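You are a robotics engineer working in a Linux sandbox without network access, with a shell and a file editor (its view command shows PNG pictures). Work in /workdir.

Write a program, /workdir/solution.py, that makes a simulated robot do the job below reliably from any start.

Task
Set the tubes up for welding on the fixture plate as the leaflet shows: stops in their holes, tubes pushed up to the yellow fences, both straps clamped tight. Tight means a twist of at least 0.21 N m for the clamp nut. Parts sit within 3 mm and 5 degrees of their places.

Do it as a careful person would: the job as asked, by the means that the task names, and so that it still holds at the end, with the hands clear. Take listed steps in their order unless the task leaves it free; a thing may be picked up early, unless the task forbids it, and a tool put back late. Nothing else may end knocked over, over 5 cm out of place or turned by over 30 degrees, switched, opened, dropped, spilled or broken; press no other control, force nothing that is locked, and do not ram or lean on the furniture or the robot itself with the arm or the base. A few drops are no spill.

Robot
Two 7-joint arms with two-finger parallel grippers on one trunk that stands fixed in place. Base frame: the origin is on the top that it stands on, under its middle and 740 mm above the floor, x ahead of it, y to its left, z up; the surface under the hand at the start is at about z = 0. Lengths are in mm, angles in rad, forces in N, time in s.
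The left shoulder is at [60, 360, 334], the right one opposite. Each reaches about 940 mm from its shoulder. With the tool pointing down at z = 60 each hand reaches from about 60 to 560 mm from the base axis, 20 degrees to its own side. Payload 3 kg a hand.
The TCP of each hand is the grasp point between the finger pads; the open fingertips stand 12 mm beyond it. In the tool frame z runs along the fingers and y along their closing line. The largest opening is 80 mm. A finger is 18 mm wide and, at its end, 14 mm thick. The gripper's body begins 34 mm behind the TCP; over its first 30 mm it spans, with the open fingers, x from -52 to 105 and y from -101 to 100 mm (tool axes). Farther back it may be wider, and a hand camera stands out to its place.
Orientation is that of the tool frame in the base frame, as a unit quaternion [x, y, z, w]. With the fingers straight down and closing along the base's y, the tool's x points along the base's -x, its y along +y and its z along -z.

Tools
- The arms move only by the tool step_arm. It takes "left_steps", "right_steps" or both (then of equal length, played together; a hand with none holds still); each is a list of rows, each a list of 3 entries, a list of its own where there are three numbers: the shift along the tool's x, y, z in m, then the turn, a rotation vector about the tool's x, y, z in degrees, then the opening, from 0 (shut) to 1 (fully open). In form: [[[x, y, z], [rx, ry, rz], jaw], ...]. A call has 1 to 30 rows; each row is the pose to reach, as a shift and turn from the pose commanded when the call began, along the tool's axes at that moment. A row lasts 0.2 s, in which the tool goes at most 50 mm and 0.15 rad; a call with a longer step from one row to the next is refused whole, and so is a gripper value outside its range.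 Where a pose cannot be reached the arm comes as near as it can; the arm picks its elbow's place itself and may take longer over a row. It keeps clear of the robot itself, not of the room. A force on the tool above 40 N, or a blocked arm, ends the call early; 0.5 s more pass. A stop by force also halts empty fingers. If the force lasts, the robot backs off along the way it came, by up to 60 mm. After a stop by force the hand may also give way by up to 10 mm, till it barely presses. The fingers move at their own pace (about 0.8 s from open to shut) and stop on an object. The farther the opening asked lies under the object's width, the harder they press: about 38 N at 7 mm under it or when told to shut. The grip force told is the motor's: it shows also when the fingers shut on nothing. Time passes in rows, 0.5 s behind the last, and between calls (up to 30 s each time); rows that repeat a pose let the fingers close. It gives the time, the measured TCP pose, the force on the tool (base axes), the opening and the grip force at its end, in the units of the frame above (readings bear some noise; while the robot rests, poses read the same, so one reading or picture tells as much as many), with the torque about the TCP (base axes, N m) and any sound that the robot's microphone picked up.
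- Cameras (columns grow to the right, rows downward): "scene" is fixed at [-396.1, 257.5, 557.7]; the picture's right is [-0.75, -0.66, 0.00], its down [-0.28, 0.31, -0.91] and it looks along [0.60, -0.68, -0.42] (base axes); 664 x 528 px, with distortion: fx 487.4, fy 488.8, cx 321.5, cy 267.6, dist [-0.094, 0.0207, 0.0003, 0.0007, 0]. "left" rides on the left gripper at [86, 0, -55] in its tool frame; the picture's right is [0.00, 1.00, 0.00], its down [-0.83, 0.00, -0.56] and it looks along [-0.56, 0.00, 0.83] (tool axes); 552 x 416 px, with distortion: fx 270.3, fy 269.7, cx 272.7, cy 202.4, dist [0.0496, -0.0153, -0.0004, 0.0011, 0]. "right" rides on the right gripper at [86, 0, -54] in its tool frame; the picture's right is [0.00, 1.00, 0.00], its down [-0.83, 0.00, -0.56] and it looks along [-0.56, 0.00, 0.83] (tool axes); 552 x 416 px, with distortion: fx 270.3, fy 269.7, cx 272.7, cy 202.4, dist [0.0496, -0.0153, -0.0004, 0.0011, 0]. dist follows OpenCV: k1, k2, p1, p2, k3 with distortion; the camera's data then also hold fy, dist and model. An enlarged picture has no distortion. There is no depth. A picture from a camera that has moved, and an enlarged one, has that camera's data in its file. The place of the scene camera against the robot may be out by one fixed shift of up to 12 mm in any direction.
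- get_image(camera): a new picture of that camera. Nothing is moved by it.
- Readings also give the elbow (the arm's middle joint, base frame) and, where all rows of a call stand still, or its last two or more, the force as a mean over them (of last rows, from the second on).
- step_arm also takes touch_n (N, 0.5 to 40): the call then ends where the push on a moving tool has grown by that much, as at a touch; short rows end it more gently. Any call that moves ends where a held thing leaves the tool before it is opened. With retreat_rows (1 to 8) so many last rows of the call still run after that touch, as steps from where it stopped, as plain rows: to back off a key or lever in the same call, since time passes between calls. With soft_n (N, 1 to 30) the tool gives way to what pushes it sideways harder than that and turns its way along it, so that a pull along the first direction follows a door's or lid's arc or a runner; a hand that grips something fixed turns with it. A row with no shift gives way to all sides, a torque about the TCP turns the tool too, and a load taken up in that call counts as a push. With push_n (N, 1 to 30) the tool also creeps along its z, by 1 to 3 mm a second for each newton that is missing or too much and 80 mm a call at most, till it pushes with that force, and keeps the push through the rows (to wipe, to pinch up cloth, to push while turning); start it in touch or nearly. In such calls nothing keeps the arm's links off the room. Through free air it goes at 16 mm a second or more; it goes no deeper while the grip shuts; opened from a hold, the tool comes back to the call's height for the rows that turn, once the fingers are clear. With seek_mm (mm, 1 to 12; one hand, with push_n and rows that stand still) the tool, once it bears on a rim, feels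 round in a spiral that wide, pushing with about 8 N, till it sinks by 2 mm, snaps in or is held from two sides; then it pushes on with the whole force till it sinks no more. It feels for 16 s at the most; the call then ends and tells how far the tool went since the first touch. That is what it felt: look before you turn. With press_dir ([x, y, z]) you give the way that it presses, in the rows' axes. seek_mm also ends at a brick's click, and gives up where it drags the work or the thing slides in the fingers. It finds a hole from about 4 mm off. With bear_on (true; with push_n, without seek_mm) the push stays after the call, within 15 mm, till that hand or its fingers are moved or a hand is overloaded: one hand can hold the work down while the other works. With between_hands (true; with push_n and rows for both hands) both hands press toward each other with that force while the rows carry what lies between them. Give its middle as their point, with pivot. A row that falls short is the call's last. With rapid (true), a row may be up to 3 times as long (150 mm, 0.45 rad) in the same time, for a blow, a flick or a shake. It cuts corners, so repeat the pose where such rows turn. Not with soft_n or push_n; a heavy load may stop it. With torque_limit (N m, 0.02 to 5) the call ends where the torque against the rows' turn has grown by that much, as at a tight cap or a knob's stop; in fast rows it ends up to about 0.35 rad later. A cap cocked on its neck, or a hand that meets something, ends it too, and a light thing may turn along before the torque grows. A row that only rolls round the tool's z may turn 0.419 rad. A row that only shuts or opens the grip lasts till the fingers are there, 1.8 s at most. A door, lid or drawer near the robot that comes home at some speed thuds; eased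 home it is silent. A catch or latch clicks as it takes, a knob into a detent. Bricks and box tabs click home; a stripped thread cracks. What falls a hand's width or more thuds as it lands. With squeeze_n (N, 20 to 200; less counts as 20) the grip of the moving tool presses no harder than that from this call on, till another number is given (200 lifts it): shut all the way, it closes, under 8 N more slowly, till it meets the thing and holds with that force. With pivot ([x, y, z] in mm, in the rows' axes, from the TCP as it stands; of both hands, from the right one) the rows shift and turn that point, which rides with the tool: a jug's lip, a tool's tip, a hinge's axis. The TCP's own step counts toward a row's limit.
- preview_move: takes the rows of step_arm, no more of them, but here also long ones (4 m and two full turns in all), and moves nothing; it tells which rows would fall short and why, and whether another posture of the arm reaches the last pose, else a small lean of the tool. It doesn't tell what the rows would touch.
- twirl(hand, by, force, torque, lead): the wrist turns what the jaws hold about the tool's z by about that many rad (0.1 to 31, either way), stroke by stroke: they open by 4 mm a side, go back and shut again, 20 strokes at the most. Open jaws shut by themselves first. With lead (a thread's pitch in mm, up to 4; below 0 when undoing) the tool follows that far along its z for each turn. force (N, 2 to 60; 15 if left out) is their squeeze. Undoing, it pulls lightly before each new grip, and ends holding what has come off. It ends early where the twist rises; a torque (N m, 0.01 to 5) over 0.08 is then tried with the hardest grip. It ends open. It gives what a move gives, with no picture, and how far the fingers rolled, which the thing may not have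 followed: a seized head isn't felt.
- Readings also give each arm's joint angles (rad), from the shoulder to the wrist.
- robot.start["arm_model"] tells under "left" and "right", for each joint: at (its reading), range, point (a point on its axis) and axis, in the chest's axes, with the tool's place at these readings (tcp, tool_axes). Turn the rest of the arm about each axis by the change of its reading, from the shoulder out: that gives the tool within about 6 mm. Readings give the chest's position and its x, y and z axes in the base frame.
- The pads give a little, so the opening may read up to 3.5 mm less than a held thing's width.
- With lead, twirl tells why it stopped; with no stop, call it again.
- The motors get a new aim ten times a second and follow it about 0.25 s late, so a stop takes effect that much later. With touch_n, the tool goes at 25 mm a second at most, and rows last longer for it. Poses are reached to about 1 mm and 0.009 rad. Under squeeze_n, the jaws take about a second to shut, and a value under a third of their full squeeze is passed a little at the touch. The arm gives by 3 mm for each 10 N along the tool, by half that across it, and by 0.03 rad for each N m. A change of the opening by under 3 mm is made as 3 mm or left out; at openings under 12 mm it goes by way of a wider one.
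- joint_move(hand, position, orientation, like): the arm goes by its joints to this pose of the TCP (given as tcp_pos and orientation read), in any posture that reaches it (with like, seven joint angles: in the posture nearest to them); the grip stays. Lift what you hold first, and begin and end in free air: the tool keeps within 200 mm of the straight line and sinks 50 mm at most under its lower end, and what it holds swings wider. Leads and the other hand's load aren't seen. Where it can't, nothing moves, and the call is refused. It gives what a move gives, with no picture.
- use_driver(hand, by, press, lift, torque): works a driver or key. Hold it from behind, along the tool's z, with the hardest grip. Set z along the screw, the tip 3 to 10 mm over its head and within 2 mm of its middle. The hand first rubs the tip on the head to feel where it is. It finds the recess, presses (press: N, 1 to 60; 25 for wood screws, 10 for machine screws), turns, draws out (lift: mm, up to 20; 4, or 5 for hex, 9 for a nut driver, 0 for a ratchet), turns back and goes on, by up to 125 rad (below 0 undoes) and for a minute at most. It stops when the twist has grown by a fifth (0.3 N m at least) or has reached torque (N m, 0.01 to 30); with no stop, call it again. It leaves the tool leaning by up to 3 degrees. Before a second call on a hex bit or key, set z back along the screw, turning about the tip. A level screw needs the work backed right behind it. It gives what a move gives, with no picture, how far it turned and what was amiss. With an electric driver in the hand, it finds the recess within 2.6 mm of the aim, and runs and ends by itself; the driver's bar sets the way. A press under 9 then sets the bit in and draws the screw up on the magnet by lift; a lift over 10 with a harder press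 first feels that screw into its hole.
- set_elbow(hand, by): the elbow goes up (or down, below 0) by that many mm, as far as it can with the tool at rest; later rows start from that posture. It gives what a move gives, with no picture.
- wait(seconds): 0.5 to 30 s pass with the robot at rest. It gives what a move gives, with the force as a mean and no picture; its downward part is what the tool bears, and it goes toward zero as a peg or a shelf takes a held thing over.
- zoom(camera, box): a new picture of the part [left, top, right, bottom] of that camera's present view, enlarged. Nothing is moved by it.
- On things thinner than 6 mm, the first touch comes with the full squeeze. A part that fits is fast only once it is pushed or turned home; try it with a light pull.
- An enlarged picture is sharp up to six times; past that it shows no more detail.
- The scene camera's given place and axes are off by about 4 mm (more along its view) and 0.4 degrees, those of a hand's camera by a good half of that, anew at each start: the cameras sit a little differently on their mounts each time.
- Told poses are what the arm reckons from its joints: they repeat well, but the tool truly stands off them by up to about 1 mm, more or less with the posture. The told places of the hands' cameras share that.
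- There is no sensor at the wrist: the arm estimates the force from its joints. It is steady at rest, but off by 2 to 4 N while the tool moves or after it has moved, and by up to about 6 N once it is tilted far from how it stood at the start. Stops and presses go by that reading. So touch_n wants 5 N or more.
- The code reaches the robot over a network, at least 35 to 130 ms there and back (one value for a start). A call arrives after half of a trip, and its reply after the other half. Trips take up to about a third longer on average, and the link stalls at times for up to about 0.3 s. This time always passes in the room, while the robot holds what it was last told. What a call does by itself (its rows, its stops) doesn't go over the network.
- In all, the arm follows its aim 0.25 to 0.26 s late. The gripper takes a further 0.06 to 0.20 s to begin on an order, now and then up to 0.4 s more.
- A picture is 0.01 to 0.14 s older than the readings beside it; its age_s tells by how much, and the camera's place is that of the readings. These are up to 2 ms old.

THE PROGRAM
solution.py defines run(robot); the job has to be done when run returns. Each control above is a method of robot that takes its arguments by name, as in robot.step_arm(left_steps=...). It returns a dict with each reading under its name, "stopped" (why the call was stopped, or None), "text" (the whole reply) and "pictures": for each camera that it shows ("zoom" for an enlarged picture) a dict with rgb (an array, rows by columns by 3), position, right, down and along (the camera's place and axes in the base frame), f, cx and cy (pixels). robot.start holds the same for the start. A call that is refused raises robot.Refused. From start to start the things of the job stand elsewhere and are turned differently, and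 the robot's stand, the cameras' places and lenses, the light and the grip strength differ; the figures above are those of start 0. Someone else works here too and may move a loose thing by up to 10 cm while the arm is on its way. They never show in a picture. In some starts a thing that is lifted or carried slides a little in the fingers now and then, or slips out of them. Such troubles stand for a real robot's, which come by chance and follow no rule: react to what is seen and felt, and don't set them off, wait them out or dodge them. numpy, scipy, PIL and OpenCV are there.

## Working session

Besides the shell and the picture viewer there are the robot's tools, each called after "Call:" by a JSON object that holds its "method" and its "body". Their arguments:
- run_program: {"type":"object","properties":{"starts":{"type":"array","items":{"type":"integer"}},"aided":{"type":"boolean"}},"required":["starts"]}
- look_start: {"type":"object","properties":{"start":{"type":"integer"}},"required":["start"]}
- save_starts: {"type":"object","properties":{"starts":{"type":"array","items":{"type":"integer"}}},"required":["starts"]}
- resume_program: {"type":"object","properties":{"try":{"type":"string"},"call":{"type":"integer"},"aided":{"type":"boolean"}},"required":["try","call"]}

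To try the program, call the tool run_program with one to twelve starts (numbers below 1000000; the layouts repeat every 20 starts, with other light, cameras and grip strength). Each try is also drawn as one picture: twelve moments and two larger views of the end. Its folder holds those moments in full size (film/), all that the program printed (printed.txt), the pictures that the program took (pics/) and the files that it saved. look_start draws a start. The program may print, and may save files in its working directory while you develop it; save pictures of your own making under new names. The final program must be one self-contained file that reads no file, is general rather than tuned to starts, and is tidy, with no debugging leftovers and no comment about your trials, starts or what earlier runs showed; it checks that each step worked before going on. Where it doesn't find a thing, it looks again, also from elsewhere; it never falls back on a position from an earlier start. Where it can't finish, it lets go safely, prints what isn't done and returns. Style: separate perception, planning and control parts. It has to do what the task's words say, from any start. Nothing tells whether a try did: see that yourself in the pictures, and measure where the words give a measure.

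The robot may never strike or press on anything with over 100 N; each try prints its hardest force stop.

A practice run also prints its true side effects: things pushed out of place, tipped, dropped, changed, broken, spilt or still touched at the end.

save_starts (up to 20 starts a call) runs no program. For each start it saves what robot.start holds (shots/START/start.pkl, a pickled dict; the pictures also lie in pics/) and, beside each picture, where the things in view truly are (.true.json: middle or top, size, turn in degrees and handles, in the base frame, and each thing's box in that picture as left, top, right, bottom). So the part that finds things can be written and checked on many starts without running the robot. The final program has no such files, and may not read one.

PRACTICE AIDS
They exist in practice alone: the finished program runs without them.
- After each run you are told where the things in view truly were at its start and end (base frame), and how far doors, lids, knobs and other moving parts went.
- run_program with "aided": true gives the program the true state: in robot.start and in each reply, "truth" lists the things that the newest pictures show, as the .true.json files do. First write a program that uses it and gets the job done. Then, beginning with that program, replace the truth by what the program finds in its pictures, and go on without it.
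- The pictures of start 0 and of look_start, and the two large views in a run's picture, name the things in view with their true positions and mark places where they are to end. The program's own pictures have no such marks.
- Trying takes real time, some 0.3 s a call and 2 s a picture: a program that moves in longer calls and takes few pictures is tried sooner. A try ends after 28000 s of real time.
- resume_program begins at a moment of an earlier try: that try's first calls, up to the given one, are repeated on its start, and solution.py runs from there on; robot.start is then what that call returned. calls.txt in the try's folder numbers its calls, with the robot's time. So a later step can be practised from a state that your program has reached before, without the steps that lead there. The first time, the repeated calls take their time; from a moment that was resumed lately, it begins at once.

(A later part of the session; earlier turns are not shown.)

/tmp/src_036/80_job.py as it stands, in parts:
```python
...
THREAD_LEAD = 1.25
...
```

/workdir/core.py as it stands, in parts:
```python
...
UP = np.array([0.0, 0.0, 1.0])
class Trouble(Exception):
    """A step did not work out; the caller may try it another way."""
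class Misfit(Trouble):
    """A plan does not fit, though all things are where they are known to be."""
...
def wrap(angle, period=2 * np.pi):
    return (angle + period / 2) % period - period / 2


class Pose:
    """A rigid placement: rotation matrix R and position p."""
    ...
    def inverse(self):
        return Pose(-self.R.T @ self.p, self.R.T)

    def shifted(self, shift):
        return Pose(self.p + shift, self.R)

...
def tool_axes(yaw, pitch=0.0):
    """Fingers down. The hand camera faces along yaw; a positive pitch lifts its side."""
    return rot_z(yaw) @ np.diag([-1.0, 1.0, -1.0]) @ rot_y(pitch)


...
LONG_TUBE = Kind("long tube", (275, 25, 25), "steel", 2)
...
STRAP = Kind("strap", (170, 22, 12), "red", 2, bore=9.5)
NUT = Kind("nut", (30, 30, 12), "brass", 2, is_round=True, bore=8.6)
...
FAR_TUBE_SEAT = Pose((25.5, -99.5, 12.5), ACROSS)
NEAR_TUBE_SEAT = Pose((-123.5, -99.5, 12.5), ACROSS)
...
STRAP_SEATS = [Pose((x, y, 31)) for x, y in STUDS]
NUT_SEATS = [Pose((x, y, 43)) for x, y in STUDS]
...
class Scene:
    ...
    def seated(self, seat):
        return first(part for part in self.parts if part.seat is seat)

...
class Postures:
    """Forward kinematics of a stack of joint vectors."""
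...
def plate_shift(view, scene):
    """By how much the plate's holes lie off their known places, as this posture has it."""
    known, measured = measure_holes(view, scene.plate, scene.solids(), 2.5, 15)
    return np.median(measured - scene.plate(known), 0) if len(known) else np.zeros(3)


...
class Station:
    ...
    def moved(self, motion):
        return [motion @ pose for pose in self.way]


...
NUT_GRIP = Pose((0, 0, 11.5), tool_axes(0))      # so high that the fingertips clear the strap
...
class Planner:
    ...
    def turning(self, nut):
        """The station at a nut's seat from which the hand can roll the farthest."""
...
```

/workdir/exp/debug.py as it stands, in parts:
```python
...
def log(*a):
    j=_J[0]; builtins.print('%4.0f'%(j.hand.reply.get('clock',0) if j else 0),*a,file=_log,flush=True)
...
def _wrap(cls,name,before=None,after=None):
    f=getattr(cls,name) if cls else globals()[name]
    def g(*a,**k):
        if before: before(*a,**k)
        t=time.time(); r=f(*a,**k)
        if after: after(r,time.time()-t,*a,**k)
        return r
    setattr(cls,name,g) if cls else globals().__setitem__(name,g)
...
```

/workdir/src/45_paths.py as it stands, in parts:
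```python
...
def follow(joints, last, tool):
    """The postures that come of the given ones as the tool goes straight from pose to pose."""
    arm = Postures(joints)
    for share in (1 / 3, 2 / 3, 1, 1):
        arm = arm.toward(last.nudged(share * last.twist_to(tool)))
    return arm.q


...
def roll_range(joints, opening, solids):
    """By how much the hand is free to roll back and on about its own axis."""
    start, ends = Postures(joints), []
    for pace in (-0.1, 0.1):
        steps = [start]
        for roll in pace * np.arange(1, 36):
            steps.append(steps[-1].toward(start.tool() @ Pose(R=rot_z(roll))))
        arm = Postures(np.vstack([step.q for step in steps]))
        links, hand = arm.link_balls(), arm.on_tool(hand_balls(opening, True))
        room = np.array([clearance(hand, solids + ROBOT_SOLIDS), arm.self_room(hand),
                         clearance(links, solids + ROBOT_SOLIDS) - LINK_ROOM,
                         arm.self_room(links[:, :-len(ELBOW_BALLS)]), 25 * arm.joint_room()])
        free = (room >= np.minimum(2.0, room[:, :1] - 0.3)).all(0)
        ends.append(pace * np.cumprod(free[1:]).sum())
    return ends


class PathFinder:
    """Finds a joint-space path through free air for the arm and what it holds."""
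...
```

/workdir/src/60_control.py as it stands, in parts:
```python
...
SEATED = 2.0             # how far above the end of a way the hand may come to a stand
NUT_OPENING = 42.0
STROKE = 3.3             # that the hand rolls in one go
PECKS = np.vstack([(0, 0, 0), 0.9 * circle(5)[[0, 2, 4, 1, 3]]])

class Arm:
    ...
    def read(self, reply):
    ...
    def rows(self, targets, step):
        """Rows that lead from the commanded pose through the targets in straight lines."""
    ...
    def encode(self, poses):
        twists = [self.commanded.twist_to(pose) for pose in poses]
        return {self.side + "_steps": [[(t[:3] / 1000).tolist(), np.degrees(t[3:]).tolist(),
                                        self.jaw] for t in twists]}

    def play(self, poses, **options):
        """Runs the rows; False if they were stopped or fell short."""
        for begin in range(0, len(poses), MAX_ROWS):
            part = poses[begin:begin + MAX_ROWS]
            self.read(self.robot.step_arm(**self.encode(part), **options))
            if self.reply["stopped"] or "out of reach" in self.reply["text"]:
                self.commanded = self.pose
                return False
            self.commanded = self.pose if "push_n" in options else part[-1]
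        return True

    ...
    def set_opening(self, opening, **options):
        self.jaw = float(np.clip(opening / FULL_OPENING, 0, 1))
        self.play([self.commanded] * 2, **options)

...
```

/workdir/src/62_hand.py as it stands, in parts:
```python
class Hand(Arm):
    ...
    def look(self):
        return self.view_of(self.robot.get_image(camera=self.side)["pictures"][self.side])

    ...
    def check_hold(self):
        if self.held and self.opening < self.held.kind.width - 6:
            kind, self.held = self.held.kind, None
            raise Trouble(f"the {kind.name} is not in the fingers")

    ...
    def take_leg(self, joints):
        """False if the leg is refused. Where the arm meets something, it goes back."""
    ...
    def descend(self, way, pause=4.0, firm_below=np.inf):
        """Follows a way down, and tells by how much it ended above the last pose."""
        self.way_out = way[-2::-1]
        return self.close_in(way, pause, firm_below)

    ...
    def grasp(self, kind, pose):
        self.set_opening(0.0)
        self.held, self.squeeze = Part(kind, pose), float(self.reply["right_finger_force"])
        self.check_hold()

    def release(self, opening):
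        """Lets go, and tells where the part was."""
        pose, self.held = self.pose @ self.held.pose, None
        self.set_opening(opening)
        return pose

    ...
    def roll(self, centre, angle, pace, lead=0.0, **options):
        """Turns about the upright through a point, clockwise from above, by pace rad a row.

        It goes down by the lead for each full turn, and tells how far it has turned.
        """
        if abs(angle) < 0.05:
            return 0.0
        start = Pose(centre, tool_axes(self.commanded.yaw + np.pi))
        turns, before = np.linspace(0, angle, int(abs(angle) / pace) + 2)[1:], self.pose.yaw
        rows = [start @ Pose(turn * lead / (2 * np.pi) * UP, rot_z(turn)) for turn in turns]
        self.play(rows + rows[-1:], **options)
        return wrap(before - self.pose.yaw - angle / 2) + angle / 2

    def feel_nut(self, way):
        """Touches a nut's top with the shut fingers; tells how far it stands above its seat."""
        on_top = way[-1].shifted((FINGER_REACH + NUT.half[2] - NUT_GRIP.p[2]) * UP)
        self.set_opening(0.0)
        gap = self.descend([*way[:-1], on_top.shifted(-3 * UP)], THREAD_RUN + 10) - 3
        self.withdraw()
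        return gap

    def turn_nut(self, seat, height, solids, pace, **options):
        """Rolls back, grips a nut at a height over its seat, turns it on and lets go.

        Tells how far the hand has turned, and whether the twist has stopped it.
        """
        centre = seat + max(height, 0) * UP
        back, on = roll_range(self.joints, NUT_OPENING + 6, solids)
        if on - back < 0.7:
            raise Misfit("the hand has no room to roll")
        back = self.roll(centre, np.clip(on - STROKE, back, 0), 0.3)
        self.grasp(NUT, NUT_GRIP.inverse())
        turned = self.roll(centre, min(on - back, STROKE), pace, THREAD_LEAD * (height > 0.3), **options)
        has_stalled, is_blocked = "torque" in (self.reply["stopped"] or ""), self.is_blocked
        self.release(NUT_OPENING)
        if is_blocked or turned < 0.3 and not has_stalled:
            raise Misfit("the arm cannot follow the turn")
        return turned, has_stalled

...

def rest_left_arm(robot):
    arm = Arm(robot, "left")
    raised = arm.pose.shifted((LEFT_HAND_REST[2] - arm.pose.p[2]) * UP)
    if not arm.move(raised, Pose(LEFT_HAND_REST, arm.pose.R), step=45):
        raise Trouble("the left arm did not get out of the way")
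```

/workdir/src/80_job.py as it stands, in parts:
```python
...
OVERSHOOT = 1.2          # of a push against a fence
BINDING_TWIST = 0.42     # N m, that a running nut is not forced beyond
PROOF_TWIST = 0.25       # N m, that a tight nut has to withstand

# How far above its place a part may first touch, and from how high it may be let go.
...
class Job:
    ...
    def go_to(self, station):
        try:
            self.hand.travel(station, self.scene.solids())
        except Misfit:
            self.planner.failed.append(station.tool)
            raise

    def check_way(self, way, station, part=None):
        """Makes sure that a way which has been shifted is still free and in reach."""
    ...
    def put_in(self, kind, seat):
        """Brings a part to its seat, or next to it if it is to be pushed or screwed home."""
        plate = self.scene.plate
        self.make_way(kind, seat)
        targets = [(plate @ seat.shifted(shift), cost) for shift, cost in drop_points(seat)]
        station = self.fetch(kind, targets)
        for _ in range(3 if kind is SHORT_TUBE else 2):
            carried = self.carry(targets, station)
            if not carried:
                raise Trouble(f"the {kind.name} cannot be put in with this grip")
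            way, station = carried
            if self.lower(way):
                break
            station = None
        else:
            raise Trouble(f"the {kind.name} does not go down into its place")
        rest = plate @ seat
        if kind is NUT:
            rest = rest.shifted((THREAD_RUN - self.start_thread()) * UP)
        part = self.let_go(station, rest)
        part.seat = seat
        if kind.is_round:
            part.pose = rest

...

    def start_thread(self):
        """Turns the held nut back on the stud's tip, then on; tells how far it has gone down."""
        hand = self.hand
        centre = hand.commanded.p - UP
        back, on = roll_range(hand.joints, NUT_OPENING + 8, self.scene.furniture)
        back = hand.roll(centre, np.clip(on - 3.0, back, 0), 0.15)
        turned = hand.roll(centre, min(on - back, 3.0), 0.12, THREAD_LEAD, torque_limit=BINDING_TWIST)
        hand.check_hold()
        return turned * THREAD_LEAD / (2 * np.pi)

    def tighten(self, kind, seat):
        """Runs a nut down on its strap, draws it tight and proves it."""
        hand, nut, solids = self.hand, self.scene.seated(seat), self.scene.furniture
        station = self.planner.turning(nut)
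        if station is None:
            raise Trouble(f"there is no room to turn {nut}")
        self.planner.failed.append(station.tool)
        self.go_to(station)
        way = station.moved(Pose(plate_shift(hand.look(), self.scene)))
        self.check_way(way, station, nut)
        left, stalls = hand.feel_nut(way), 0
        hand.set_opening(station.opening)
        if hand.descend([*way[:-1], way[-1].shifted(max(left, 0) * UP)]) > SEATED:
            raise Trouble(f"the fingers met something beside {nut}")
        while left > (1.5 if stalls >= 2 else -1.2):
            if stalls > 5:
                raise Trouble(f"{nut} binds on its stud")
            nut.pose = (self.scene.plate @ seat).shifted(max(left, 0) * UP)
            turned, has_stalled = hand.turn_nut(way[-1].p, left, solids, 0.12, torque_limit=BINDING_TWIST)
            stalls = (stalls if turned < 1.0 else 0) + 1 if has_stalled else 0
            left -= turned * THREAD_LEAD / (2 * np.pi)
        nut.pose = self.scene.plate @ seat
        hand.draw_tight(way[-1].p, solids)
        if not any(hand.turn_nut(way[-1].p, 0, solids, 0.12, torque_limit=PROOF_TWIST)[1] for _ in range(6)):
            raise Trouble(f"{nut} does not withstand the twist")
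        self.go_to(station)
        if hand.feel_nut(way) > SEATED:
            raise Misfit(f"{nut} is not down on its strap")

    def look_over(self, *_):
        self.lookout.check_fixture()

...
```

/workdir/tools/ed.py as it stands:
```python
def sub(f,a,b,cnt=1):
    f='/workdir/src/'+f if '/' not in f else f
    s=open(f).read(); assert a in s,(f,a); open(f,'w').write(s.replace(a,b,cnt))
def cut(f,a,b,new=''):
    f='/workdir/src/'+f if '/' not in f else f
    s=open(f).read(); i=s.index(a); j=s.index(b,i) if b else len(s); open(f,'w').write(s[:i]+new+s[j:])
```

```bash
cd /workdir && cp -r src /tmp/src_038 && cat > /tmp/e1.py <<'EOF'
exec(open('tools/ed.py').read())
sub('src/60_control.py','''STROKE = 3.3             # that the hand rolls in one go
''','''STROKE = 2.6             # that the hand rolls in one go
BINDING_TWIST = 0.42     # N m, that a running nut is not forced beyond
PROOF_TWIST = 0.25       # N m, that a tight nut has to withstand
''')
sub('src/60_control.py','''            self.read(self.robot.step_arm(**self.encode(part), **options))
''','''            try:
                self.read(self.robot.step_arm(**self.encode(part), **options))
            except self.robot.Refused as refusal:
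                raise Trouble(f"a move was refused ({refusal})") from refusal
''')
sub('src/62_hand.py','''        self.play(rows + rows[-1:], **options)
        return wrap(before''','''        self.play(self.rows([start], 4.0) + rows + rows[-1:], **options)
        return wrap(before''')
cut('src/62_hand.py','    def turn_nut(self, seat','def rest_left_arm','''    def start_thread(self, solids):
        """Turns the held nut back on the stud's tip, then on; tells how far it has gone down."""
        centre = self.commanded.p - UP
        back, on = 0.9 * roll_range(self.joints, NUT_OPENING + 8, solids)
        back = self.roll(centre, np.clip(on - 3.0, back, 0), 0.15)
        turned = self.roll(centre, min(on - back, 3.0), 0.12, THREAD_LEAD, torque_limit=BINDING_TWIST)
        self.check_hold()
        return turned * THREAD_LEAD / (2 * np.pi)


class Winder:
    """Turns the nut between the open fingers, in strokes that all begin in the same posture."""

    def __init__(self, hand, seat, height, solids):
        self.hand = hand
        self.seat, self.height = seat, height    # of the TCP, at a tight nut and above that
        back, on = roll_range(hand.joints, NUT_OPENING + 6, solids)
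        self.span = min(0.8 * (on - back), STROKE)
        if self.span < 0.5:
            raise Misfit("the hand has no room to roll")
        hand.roll(self.centre, (back + on - self.span) / 2, 0.2)
        self.posture = hand.joints

    @property
    def centre(self):
        return self.seat + max(self.height, 0) * UP

    def take_posture(self):
        """Undoes the drift of the elbow, which would else bring some joint to its end."""
        hand, tool = self.hand, Postures(self.posture).tool()
        joints = follow(self.posture, tool, Pose(self.centre, tool_axes(tool.yaw + np.pi)))[0]
        if np.abs(hand.joints - joints).max() > 0.08:
            hand.take_leg(joints)
        if np.linalg.norm(hand.pose.p - self.centre) > 3.0:
            raise Misfit("the hand does not stay over the nut")

    def stroke(self, pace, **options):
        """Grips, turns, lets go and rolls back; tells how far, and whether the twist stopped it."""
        hand = self.hand
        self.take_posture()
        hand.grasp(NUT, NUT_GRIP.inverse())
        turned = hand.roll(self.centre, self.span, pace, THREAD_LEAD * (self.height > 0.3), **options)
        has_stalled, is_blocked = "torque" in (hand.reply["stopped"] or ""), hand.is_blocked
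        hand.release(NUT_OPENING)
        if is_blocked or turned < 0.3 and not has_stalled:
            raise Misfit("the arm cannot follow the turn")
        self.height -= turned * THREAD_LEAD / (2 * np.pi)
        hand.roll(self.centre, -turned, 0.25)
        return turned, has_stalled

    def run_down(self):
        """Turns the nut till it stalls near its seat, or a full turn farther than it can go."""
        stalls = 0
        while self.height > (1.5 if stalls >= 2 else -THREAD_LEAD):
            if stalls > 5:
                raise Trouble("the nut binds on its stud")
            turned, has_stalled = self.stroke(0.12, torque_limit=BINDING_TWIST)
            stalls = (stalls if turned < 1.0 else 0) + 1 if has_stalled else 0
        self.height = 0.0

    def draw_tight(self):
        """Brisk strokes, in which the pads rattle over the knurls; a weak grip needs more of them."""
        due = 30 * min(21 / self.hand.squeeze, 1) ** 3
        while due > 0:
            due -= self.stroke(0.4)[0]

    def prove(self):
        if not any(self.stroke(0.12, torque_limit=PROOF_TWIST)[1] for _ in range(6)):
            raise Trouble("the nut does not withstand the twist")


''')
sub('src/45_paths.py','''    return ends


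class PathFinder''','''    return np.array(ends)


class PathFinder''')
sub('src/80_job.py','''BINDING_TWIST = 0.42     # N m, that a running nut is not forced beyond
PROOF_TWIST = 0.25       # N m, that a tight nut has to withstand
''','')
sub('src/80_job.py','self.start_thread()','self.hand.start_thread(self.scene.furniture)')
cut('src/80_job.py','    def start_thread(self):','    def look_over','''    def tighten(self, kind, seat):
        """Runs a nut down on its strap, draws it tight and proves it."""
        hand, nut = self.hand, self.scene.seated(seat)
        station = self.planner.turning(nut)
        if station is None:
            raise Trouble(f"there is no room to turn {nut}")
        self.planner.failed.append(station.tool)
        self.go_to(station)
        way = station.moved(Pose(plate_shift(hand.look(), self.scene)))
        self.check_way(way, station, nut)
        height = hand.feel_nut(way)
        hand.set_opening(station.opening)
        if hand.descend([*way[:-1], way[-1].shifted(max(height, 0) * UP)]) > SEATED:
            raise Trouble(f"the fingers met something beside {nut}")
        winder = Winder(hand, way[-1].p, height, self.scene.furniture)
        try:
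            winder.run_down()
        finally:
            nut.pose = (self.scene.plate @ seat).shifted(winder.centre - winder.seat)
        winder.draw_tight()
        winder.prove()
        self.go_to(station)
        if hand.feel_nut(way) > SEATED:
            raise Misfit(f"{nut} is not down on its strap")

''')
EOF
python3 /tmp/e1.py && cat tools/ed.py && cat > exp/nut3.py <<'EOF'


STEPS=[("put_in", LONG_TUBE, FAR_TUBE_SEAT),("put_in", LONG_TUBE, NEAR_TUBE_SEAT)]+[("put_in", STRAP, s) for s in STRAP_SEATS]+[(a, NUT, s) for s in NUT_SEATS for a in ("put_in","tighten")]
EOF
cat > exp/gauge.py <<'EOF'

_Y=[]
def _yaw(h,c):
    r=h.robot.get_image(camera='right')
    t=r.get('truth') or []
    if isinstance(t,dict): t=t.get('things') or sum([v if isinstance(v,list) else v.get('things',[]) for v in t.values()],[])
    c=[x for x in t if 'nut' in x['name'] and np.linalg.norm(np.array(x['centre'][:2])-c[:2])<10]
    return c and int(c[0]['yaw'])
_wrap(Winder,'stroke',after=lambda r,dt,w,pace,**k:w.height<1.4 and _Y.append('%s%s%s'%('B' if pace>0.2 else 'P' if k.get('torque_limit')==PROOF_TWIST else '[%.1f]'%w.height,_yaw(w.hand,w.seat),'*%.1f'%r[0] if r[1] else '')))
def _flush(*a): log('  X',*a,*_Y); _Y.clear()
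_wrap(Job,'tighten',after=lambda *a:_flush())
EOF
cat >> exp/debug.py <<'EOF'
_wrap(Winder,'__init__',after=lambda r,dt,w,*a:log('  winder span %.2f'%w.span,w.posture,w.hand.pose.p-w.centre))
_D=[]
_wrap(Winder,'take_posture',lambda w:_D.append('%.2f/%.1f'%(np.abs(w.hand.joints-w.posture).max(),np.linalg.norm(w.hand.pose.p-w.centre))),lambda r,dt,w:_D.append(_D.pop()+'>%.1f'%np.linalg.norm(w.hand.pose.p-w.centre)))
_wrap(Winder,'prove',after=lambda *a:(log('  drift',*_D),_D.clear()))
EOF
./build.sh exp/debug.py exp/nut3.py exp/gauge.py; sed -n '/^class Winder/,/def centre/p' src/62_hand.py; cat src/70_lookout.py
```

```text
def sub(f,a,b,cnt=1):
    f='/workdir/src/'+f if '/' not in f else f
    s=open(f).read(); assert a in s,(f,a); open(f,'w').write(s.replace(a,b,cnt))
def cut(f,a,b,new=''):
    f='/workdir/src/'+f if '/' not in f else f
    s=open(f).read(); i=s.index(a); j=s.index(b,i) if b else len(s); open(f,'w').write(s[:i]+new+s[j:])
class Winder:
    """Turns the nut between the open fingers, in strokes that all begin in the same posture."""

    def __init__(self, hand, seat, height, solids):
        self.hand = hand
        self.seat, self.height = seat, height    # of the TCP, at a tight nut and above that
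        back, on = roll_range(hand.joints, NUT_OPENING + 6, solids)
        self.span = min(0.8 * (on - back), STROKE)
        if self.span < 0.5:
            raise Misfit("the hand has no room to roll")
        hand.roll(self.centre, (back + on - self.span) / 2, 0.2)
        self.posture = hand.joints

    @property
    def centre(self):


# ======================================================================================
# The job: looking round
# ======================================================================================

ANYTHING_ON_THE_BENCH = block((-2000, 2000), (-2000, 2000), (0, TALLEST))
ANY_LOW_THING = block((-2000, 2000), (-2000, 2000), (0, 70))
SURVEY_SHIFTS = ((0, 0), (-50, 45), (25, 85), (-85, 0))
CALIBRATION_VIEWS = ((0, 30, 200), (-90, 30, 250), (180, 20, 230), (90, 0, 190), (0, 0, 190),
                     (-90, 0, 190))      # yaw and pitch in degrees, distance


class Lookout:
    """Takes the hand camera round and keeps the scene up to date."""

    def __init__(self, hand, planner):
        self.hand, self.planner, self.scene = hand, planner, planner.scene

    def view(self, point, distance, yaws, pitches, solids):
        """A list of one view of the point, or of none if the camera cannot get there."""
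        station = self.planner.viewing(np.array(point, float), distance, yaws, pitches, solids)
        if station is None:
            return []
        try:
            self.hand.travel(station, solids)
        except Misfit:
            return []
        return [self.hand.look()]

    def high_view(self, x, y, yaw, height=450):
        scene = self.scene
        solids = (scene.solids() + [ANY_LOW_THING] if scene.parts
                  else wall_solids(scene.bench) + [ANYTHING_ON_THE_BENCH])
        return self.view((x, y, 0), height, (yaw, yaw + 45, yaw - 45), (34, 22, 10), solids)

    def find_fixture(self):
        """Until the walls are seen, only the room that the arm takes up counts as free."""
        arm = Postures(self.hand.joints)
        x, y, _, radius = np.hstack([arm.link_balls(), arm.on_tool(COARSE_HAND_BALLS)])[0].T
        self.scene.bench = np.array([(0, max(*(x + radius), 650)), (min(*(y - radius), -600), 0)])
        views = []
        for x, y in ((280, -400), (280, -250), (330, -470), (280, -50)):
            views += self.high_view(x, y, 0, 480)
            self.scene.plate = find_plate(views[-1:])
            if self.scene.plate:
                return views[-1:]
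        raise Trouble("the fixture plate is not to be seen")

    def sweep(self, views, exploring=False, shift=(0, 0)):
        """Adds views from above that cover the job's share of the bench."""
        x, y, _ = self.scene.plate((-85, -110, 0))
        for stand in range(len(views), 6):
            if exploring:
                self.scene.bench = find_bench(views)
            (_, back), (right, _) = self.scene.bench
            stands = [(x, y, 0), (x, right + 190, 0), (x + 240, y, 180),
                      (back - 190, right + 170, 180), (back - 190, y + 400, 180),
                      (x - 40, y + 400, 0)]
            views += self.high_view(*(stands[stand] + np.r_[shift, 0]))
        return views

    def first_survey(self):
        """Finds the fixed things, calibrates the camera on the plate, then finds the parts."""
        scene = self.scene
        views = self.sweep(self.find_fixture(), exploring=True)
        self.find_furniture(views)
        close = [view for yaw, pitch, distance in CALIBRATION_VIEWS for view in self.view(
            scene.plate((-30, -125, 0)), distance, yaw + np.array([0, 30, -30]),
            (pitch, pitch + 15), scene.furniture + [ANY_LOW_THING])]
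        self.hand.calibration, scene.plate = calibrate(views + close, scene.plate)
        self.find_furniture(views)
        self.take_stock(views)
        if not scene.is_complete:
            self.survey(1)

    def find_furniture(self, views):
        scene = self.scene
        scene.bench = find_bench(views)
        scene.furniture = fixture_solids(scene.plate) + wall_solids(scene.bench)
        scene.furniture += filter(None, [find_block(views, scene.plate)])
        scene.furniture += find_leaflets(views, scene.bench, scene.furniture + ROBOT_BASES)

    def take_stock(self, views):
        scene = self.scene
        scene.parts = [p for p in scene.parts if p.seat is not None] + find_parts(views, scene)
        for tube, seat in itertools.product(scene.loose(LONG_TUBE), SEATS[LONG_TUBE]):
            if not scene.seated(seat) and np.less(scene.off_seat(tube, seat), (60, 25, 0.15)).all():
                tube.seat = seat
        scene.clutter = []
        scene.clutter = find_clutter(views, scene.bench, scene.solids()[1:] + ROBOT_BASES)
        scene.bare = find_bare_bench(views, scene)

    def survey(self, attempt=0):
        """Finds the parts anew, from further places as long as one is missing."""
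        views = []
        for k in range(attempt, attempt + 2):
            views += self.sweep([], shift=SURVEY_SHIFTS[k % len(SURVEY_SHIFTS)])
            self.review_seats(views)
            self.take_stock(views)
            if self.scene.is_complete:
                return

    def review_seats(self, views):
        """Finds out which seats are taken; False if a part has left its seat."""
        scene, all_there = self.scene, True
        for kind, seat in ((kind, seat) for kind in KINDS for seat in SEATS[kind]):
            part = scene.seated(seat)
            if not part and kind is LONG_TUBE:
                continue
            place = scene.plate @ seat.shifted(THREAD_RUN * (kind is NUT) * UP)
            fit = settle(part or Part(kind, place, seat), views, scene.solids(part), 5.0)
            if fit.seen < 0.35:
                continue
            if part and fit.match < (0.3 if kind is NUT else 0.55):
                scene.unseat(part)
                all_there = False
            elif part and not kind.is_round:
                if kind is LONG_TUBE and np.abs(fit.part.ends - part.ends).max() > 2.5:
                    scene.reopen(part)
                part.pose = fit.part.pose
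            elif not part and fit.match > (0.35 if kind is NUT else 0.78) and np.less(
                    scene.off_seat(fit.part, seat), (5, 5, 0.1)).all():
                scene.parts.append(fit.part)
        return all_there

    def check_fixture(self):
        """Looks the fixture over from close by, for parts that are not down in their seats."""
        scene = self.scene
        views = [view for y, yaw in ((-35, 0), (-125, 180), (-165, 0))
                 for view in self.view(scene.plate((-50, y, 25)), 230, yaw + np.array([0, 30, -30, 180]),
                                       (26, 14, 34), scene.solids())]
        for view in views:
            view.camera = view.camera.shifted(-plate_shift(view, scene))
        for part in scene.parts:
            fit = part.seat and part.kind is not NUT and len(views) > 1 and unseated(part, views, scene)
            if fit:
                part.pose = fit.part.pose
                scene.unseat(part)
                raise Misfit(f"{part} is not down in its place")
        if not self.review_seats(views):
            raise Trouble("a part has left its place")

    def remeasure(self, part):
        """Corrects the poses of a part under the hand and of its neighbours."""
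        views = [self.hand.look()]
        for other in sorted(self.scene.loose(), key=lambda p: p is part):
            if other is not part and clearance(part.balls[None], other.solids)[0] < 50:
                fit = fit_part(other, views, self.scene.solids(other), ON_A_LEVEL, 4.0)
                if fit.match > 0.8 and fit.seen > 0.6:
                    other.pose = fit.part.pose
        fit = settle(part, views, self.scene.solids(part))
        if fit.match < (0.25 if part.seat else 0.45 if part.kind is STOP else 0.6) or fit.seen < 0.15:
            raise Trouble(f"{part} is no longer there")
        part.pose = fit.part.pose

    def measure_held(self, exactly):
        """Corrects the held part's pose in the hand, and returns the view."""
        hand = self.hand
        part = Part(hand.held.kind, hand.pose @ hand.held.pose)
        views = [hand.look()]
        fit = fit_held(part, views)
        if fit.match > (0.4 if part.kind is STOP else 0.5):
            hand.held.pose = hand.pose.inverse() @ fit.part.pose
        elif exactly:
            raise Trouble(f"the {part.kind.name} sits askew in the fingers")
        return views[0]

    def inspect(self, part):
        """Measures a part on the fixture from above."""
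        solids, along = self.scene.solids(), np.degrees(part.pose.yaw)
        views = self.view(part.pose.p, 130 + part.kind.size[0] / 2.5,
                          along + np.array([90, -90, 60, -60, 120, -120, 0, 180]), (26, 14, 34), solids)
        if not views:
            raise Trouble(f"{part} cannot be looked at")
        fit = settle(part, views, self.scene.solids(part))
        if fit.match < 0.6:
            raise Trouble(f"{part} is not to be seen where it was put")
        part.pose = fit.part.pose.shifted(-plate_shift(views[0], self.scene))
```

Call:
{"method": "run_program", "body": {"starts": [0,99,118,97,41,44], "aided": true}}

```text
start 0: the program ran to its end; ended at 734 s after 364 calls; force stops 0; side effects: none; picture: runs/039_start0/film.png
truly, at the start (base frame, mm): long tube middle [454.0, -92.0, 13.0], turned 9.0 degrees; long tube middle [318.0, -186.0, 13.0], turned 1.0 degrees; short tube middle [191.0, -261.0, 13.0], turned -8.0 degrees; short tube middle [404.0, -257.0, 13.0], turned -177.0 degrees; short tube middle [515.0, -806.0, 13.0], turned 179.0 degrees; round stop middle [87.0, -527.0, 17.0], turned -150.0 degrees; round stop middle [168.0, -803.0, 17.0], turned -122.0 degrees; round stop middle [37.0, -731.0, 17.0], turned -91.0 degrees; round stop middle [163.0, -556.0, 17.0], turned -136.0 degrees; round stop middle [93.0, -780.0, 17.0], turned 41.0 degrees; round stop middle [68.0, -592.0, 17.0], turned -51.0 degrees; clamp strap middle [458.0, -704.0, 6.0], turned -85.0 degrees; clamp strap middle [415.0, -752.0, 6.0], turned -92.0 degrees; clamp nut middle [491.0, -436.0, 6.0], turned -119.0 degrees; clamp nut middle [472.0, -543.0, 6.0], turned 152.0 degrees; stop block middle [260.0, -765.0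, 9.0], turned -90.0 degrees
truly, at the end (base frame, mm): long tube middle [369.0, -475.0, 33.0], turned -90.0 degrees; long tube middle [262.0, -474.0, 33.0], turned -90.0 degrees; short tube middle [191.0, -261.0, 13.0], turned -8.0 degrees; short tube middle [404.0, -257.0, 13.0], turned -177.0 degrees; short tube middle [515.0, -806.0, 13.0], turned 179.0 degrees; round stop middle [87.0, -527.0, 17.0], turned -150.0 degrees; round stop middle [168.0, -803.0, 17.0], turned -122.0 degrees; round stop middle [37.0, -731.0, 17.0], turned -91.0 degrees; round stop middle [163.0, -556.0, 17.0], turned -136.0 degrees; round stop middle [93.0, -780.0, 17.0], turned 41.0 degrees; round stop middle [68.0, -592.0, 17.0], turned -51.0 degrees; clamp strap middle [315.0, -365.0, 51.0], turned -90.0 degrees; clamp strap middle [315.0, -514.0, 51.0], turned 90.0 degrees; clamp nut middle [315.0, -365.0, 63.0], turned 124.0 degrees; clamp nut middle [315.0, -515.0, 63.0], turned 90.0 degrees; stop block middle [260.0, -765.0, 9.0], turned -90.0 degrees
The tubes are set up and both straps are clamped.

start 99: the program ran to its end; ended at 754 s after 373 calls; force stops 0; side effects: none; picture: runs/039_start99/film.png
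truly, at the start (base frame, mm): long tube middle [469.0, -81.0, 13.0], turned 0.0 degrees; long tube middle [231.0, -180.0, 13.0], turned -15.0 degrees; short tube middle [293.0, -270.0, 13.0], turned 5.0 degrees; short tube middle [446.0, -225.0, 13.0], turned 8.0 degrees; short tube middle [394.0, -848.0, 13.0], turned 165.0 degrees; round stop middle [270.0, -661.0, 17.0], turned -70.0 degrees; round stop middle [137.0, -619.0, 17.0], turned -23.0 degrees; round stop middle [210.0, -877.0, 17.0], turned -74.0 degrees; round stop middle [143.0, -435.0, 12.0], turned 93.0 degrees; round stop middle [623.0, -782.0, 17.0], turned -128.0 degrees; round stop middle [137.0, -794.0, 17.0], turned -163.0 degrees; clamp strap middle [423.0, -688.0, 6.0], turned -95.0 degrees; clamp strap middle [462.0, -760.0, 6.0], turned -87.0 degrees; clamp nut middle [475.0, -449.0, 6.0], turned -176.0 degrees; clamp nut middle [458.0, -526.0, 6.0], turned 73.0 degrees; stop block middle [260.0, -765.0, 9.0], turned -90.0 degrees
truly, at the end (base frame, mm): long tube middle [261.0, -475.0, 33.0], turned 90.0 degrees; long tube middle [369.0, -474.0, 33.0], turned -90.0 degrees; short tube middle [293.0, -270.0, 13.0], turned 5.0 degrees; short tube middle [446.0, -225.0, 13.0], turned 8.0 degrees; short tube middle [394.0, -848.0, 13.0], turned 165.0 degrees; round stop middle [270.0, -661.0, 17.0], turned -70.0 degrees; round stop middle [137.0, -619.0, 17.0], turned -23.0 degrees; round stop middle [210.0, -877.0, 17.0], turned -74.0 degrees; round stop middle [143.0, -435.0, 12.0], turned 93.0 degrees; round stop middle [623.0, -782.0, 17.0], turned -128.0 degrees; round stop middle [137.0, -794.0, 17.0], turned -163.0 degrees; clamp strap middle [316.0, -365.0, 51.0], turned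 -90.0 degrees; clamp strap middle [316.0, -515.0, 51.0], turned 90.0 degrees; clamp nut middle [315.0, -365.0, 63.0], turned -122.0 degrees; clamp nut middle [315.0, -515.0, 63.0], turned 6.0 degrees; stop block middle [260.0, -765.0, 9.0], turned -90.0 degrees
The tubes are set up and both straps are clamped.

start 118: the program ran to its end; ended at 897 s after 478 calls; force stops 0; side effects: none; picture: runs/039_start118/film.png
truly, at the start (base frame, mm): long tube middle [374.0, 4.0, 13.0], turned 1.0 degrees; long tube middle [294.0, -54.0, 13.0], turned 0.0 degrees; short tube middle [237.0, -153.0, 13.0], turned -157.0 degrees; short tube middle [423.0, -328.0, 13.0], turned -109.0 degrees; short tube middle [352.0, -716.0, 13.0], turned -1.0 degrees; round stop middle [411.0, -512.0, 17.0], turned -92.0 degrees; round stop middle [345.0, -581.0, 12.0], turned -1.0 degrees; round stop middle [400.0, -557.0, 17.0], turned 22.0 degrees; round stop middle [369.0, -656.0, 17.0], turned -157.0 degrees; round stop middle [296.0, -595.0, 17.0], turned -54.0 degrees; clamp strap middle [443.0, -603.0, 6.0], turned 91.0 degrees; clamp strap middle [430.0, -761.0, 6.0], turned -89.0 degrees; clamp nut middle [438.0, -177.0, 6.0], turned 94.0 degrees; clamp nut middle [438.0, -438.0, 6.0], turned -103.0 degrees; welding leaflet middle [580.0, -356.0, 133.0], turned -93.0 degrees; rubber glide middle [436.0, 94.0, 6.0], turned -90.0 degrees
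truly, at the end (base frame, mm): long tube middle [211.0, -476.0, 33.0], turned -90.0 degrees; long tube middle [319.0, -374.0, 33.0], turned 90.0 degrees; short tube middle [237.0, -153.0, 13.0], turned -157.0 degrees; short tube middle [423.0, -328.0, 13.0], turned -109.0 degrees; short tube middle [238.0, -24.0, 13.0], turned 180.0 degrees; round stop middle [345.0, -581.0, 12.0], turned -1.0 degrees; round stop middle [90.0, -656.0, 17.0], turned -65.0 degrees; round stop middle [381.0, -72.0, 17.0], turned -157.0 degrees; round stop middle [296.0, -595.0, 17.0], turned -54.0 degrees; clamp strap middle [266.0, -265.0, 51.0], turned 90.0 degrees; clamp strap middle [265.0, -414.0, 51.0], turned 90.0 degrees; clamp nut middle [265.0, -415.0, 63.0], turned -109.0 degrees; clamp nut middle [265.0, -265.0, 63.0], turned 44.0 degrees; stop block middle [210.0, -665.0, 9.0], turned -90.0 degrees; welding leaflet middle [580.0, -356.0, 133.0], turned -93.0 degrees; upturned stool frame middle [285.0, 415.0, 60.0], turned -90.0 degrees
The tubes are set up and both straps are clamped.

start 97: the program ran to its end; ended at 1018 s after 519 calls; force stops 0; side effects: none; picture: runs/039_start97/film.png
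truly, at the start (base frame, mm): long tube middle [347.0, -69.0, 13.0], turned -2.0 degrees; long tube middle [275.0, -159.0, 13.0], turned 0.0 degrees; short tube middle [476.0, -416.0, 13.0], turned -112.0 degrees; short tube middle [323.0, -248.0, 13.0], turned -47.0 degrees; short tube middle [424.0, -806.0, 13.0], turned -2.0 degrees; round stop middle [368.0, -875.0, 17.0], turned 176.0 degrees; round stop middle [471.0, -656.0, 17.0], turned -114.0 degrees; round stop middle [177.0, -678.0, 17.0], turned -34.0 degrees; round stop middle [613.0, -806.0, 17.0], turned 143.0 degrees; round stop middle [225.0, -876.0, 17.0], turned 139.0 degrees; round stop middle [122.0, -566.0, 17.0], turned 19.0 degrees; clamp strap middle [425.0, -700.0, 6.0], turned -90.0 degrees; clamp strap middle [420.0, -752.0, 6.0], turned -81.0 degrees; clamp nut middle [458.0, -534.0, 6.0], turned 93.0 degrees; clamp nut middle [473.0, -583.0, 6.0], turned -98.0 degrees; stop block middle [260.0, -765.0, 9.0], turned -90.0 degrees
truly, at the end (base frame, mm): long tube middle [369.0, -474.0, 33.0], turned -90.0 degrees; long tube middle [260.0, -475.0, 33.0], turned 90.0 degrees; short tube middle [476.0, -416.0, 13.0], turned -112.0 degrees; short tube middle [323.0, -248.0, 13.0], turned -47.0 degrees; clamp strap middle [315.0, -365.0, 51.0], turned -90.0 degrees; clamp strap middle [315.0, -514.0, 51.0], turned 90.0 degrees; clamp nut middle [315.0, -515.0, 63.0], turned 44.0 degrees; clamp nut middle [315.0, -365.0, 63.0], turned -8.0 degrees; welding leaflet middle [629.0, -491.0, 133.0], turned -89.0 degrees; upturned stool frame middle [335.0, 315.0, 60.0], turned -90.0 degrees; feet leaflet middle [629.0, 315.0, 133.0], turned -90.0 degrees
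Looking again: the long tube at (275, -157) is no longer there.
The tubes are set up and both straps are clamped.

start 41: the program ran to its end; ended at 887 s after 436 calls; force stops 0; side effects: none; picture: runs/039_start41/film.png
truly, at the start (base frame, mm): long tube middle [525.0, -3.0, 13.0], turned -178.0 degrees; long tube middle [365.0, -60.0, 13.0], turned 0.0 degrees; short tube middle [184.0, -111.0, 13.0], turned -179.0 degrees; short tube middle [371.0, -148.0, 13.0], turned -24.0 degrees; short tube middle [398.0, -722.0, 13.0], turned -36.0 degrees; round stop middle [381.0, -640.0, 17.0], turned 90.0 degrees; round stop middle [82.0, -707.0, 17.0], turned -3.0 degrees; round stop middle [291.0, -769.0, 17.0], turned 176.0 degrees; round stop middle [475.0, -364.0, 17.0], turned 6.0 degrees; round stop middle [340.0, -574.0, 12.0], turned 2.0 degrees; round stop middle [97.0, -564.0, 17.0], turned 12.0 degrees; clamp strap middle [425.0, -601.0, 6.0], turned -89.0 degrees; clamp strap middle [502.0, -648.0, 6.0], turned -89.0 degrees; clamp nut middle [464.0, -277.0, 6.0], turned -140.0 degrees; clamp nut middle [471.0, -506.0, 6.0], turned 43.0 degrees; rubber glide middle [486.0, 94.0, 6.0], turned -90.0 degrees
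truly, at the end (base frame, mm): long tube middle [270.0, -374.0, 33.0], turned -90.0 degrees; long tube middle [369.0, -373.0, 33.0], turned 90.0 degrees; short tube middle [184.0, -111.0, 13.0], turned -179.0 degrees; short tube middle [371.0, -148.0, 13.0], turned -24.0 degrees; short tube middle [398.0, -722.0, 13.0], turned -36.0 degrees; round stop middle [381.0, -640.0, 17.0], turned 90.0 degrees; round stop middle [82.0, -707.0, 17.0], turned -3.0 degrees; round stop middle [291.0, -769.0, 17.0], turned 176.0 degrees; round stop middle [475.0, -364.0, 17.0], turned 6.0 degrees; round stop middle [340.0, -573.0, 12.0], turned 1.0 degrees; round stop middle [97.0, -564.0, 17.0], turned 12.0 degrees; clamp strap middle [315.0, -265.0, 51.0], turned -90.0 degrees; clamp strap middle [315.0, -415.0, 51.0], turned -90.0 degrees; clamp nut middle [315.0, -265.0, 63.0], turned 113.0 degrees; clamp nut middle [315.0, -415.0, 63.0], turned 27.0 degrees; stop block middle [260.0, -665.0, 9.0], turned -90.0 degrees
Looking again: the long tube at (365, -60) is no longer there.
Looking again: the strap is not in the fingers.
The tubes are set up and both straps are clamped.

start 44: the program ran to its end; ended at 914 s after 471 calls; force stops 0; side effects: none; picture: runs/039_start44/film.png
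truly, at the start (base frame, mm): long tube middle [341.0, -199.0, 13.0], turned -5.0 degrees; long tube middle [365.0, -260.0, 13.0], turned 0.0 degrees; short tube middle [297.0, -352.0, 13.0], turned 8.0 degrees; short tube middle [484.0, -421.0, 13.0], turned -94.0 degrees; short tube middle [478.0, -823.0, 13.0], turned 9.0 degrees; round stop middle [165.0, -470.0, 17.0], turned 124.0 degrees; round stop middle [442.0, -677.0, 17.0], turned -75.0 degrees; round stop middle [583.0, -907.0, 17.0], turned 21.0 degrees; round stop middle [100.0, -530.0, 17.0], turned 119.0 degrees; round stop middle [96.0, -789.0, 17.0], turned -29.0 degrees; round stop middle [418.0, -982.0, 17.0], turned 156.0 degrees; clamp strap middle [266.0, -755.0, 6.0], turned -90.0 degrees; clamp strap middle [93.0, -656.0, 6.0], turned 12.0 degrees; clamp nut middle [448.0, -323.0, 6.0], turned -10.0 degrees; clamp nut middle [490.0, -581.0, 6.0], turned 43.0 degrees; rubber glide middle [486.0, -34.0, 6.0], turned -90.0 degrees
truly, at the end (base frame, mm): long tube middle [261.0, -575.0, 33.0], turned -90.0 degrees; long tube middle [369.0, -575.0, 33.0], turned 89.0 degrees; short tube middle [484.0, -421.0, 13.0], turned -94.0 degrees; short tube middle [478.0, -823.0, 13.0], turned 9.0 degrees; round stop middle [165.0, -470.0, 17.0], turned 124.0 degrees; round stop middle [442.0, -677.0, 17.0], turned -75.0 degrees; round stop middle [583.0, -907.0, 17.0], turned 21.0 degrees; round stop middle [100.0, -530.0, 17.0], turned 119.0 degrees; round stop middle [96.0, -789.0, 17.0], turned -29.0 degrees; round stop middle [418.0, -982.0, 17.0], turned 156.0 degrees; clamp strap middle [315.0, -615.0, 51.0], turned -90.0 degrees; clamp strap middle [315.0, -464.0, 51.0], turned 89.0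 degrees; clamp nut middle [315.0, -465.0, 63.0], turned 52.0 degrees; clamp nut middle [315.0, -615.0, 63.0], turned 12.0 degrees; stop block middle [260.0, -865.0, 9.0], turned -90.0 degrees; welding leaflet middle [636.0, -559.0, 133.0], turned -87.0 degrees
The tubes are set up and both straps are clamped.
```

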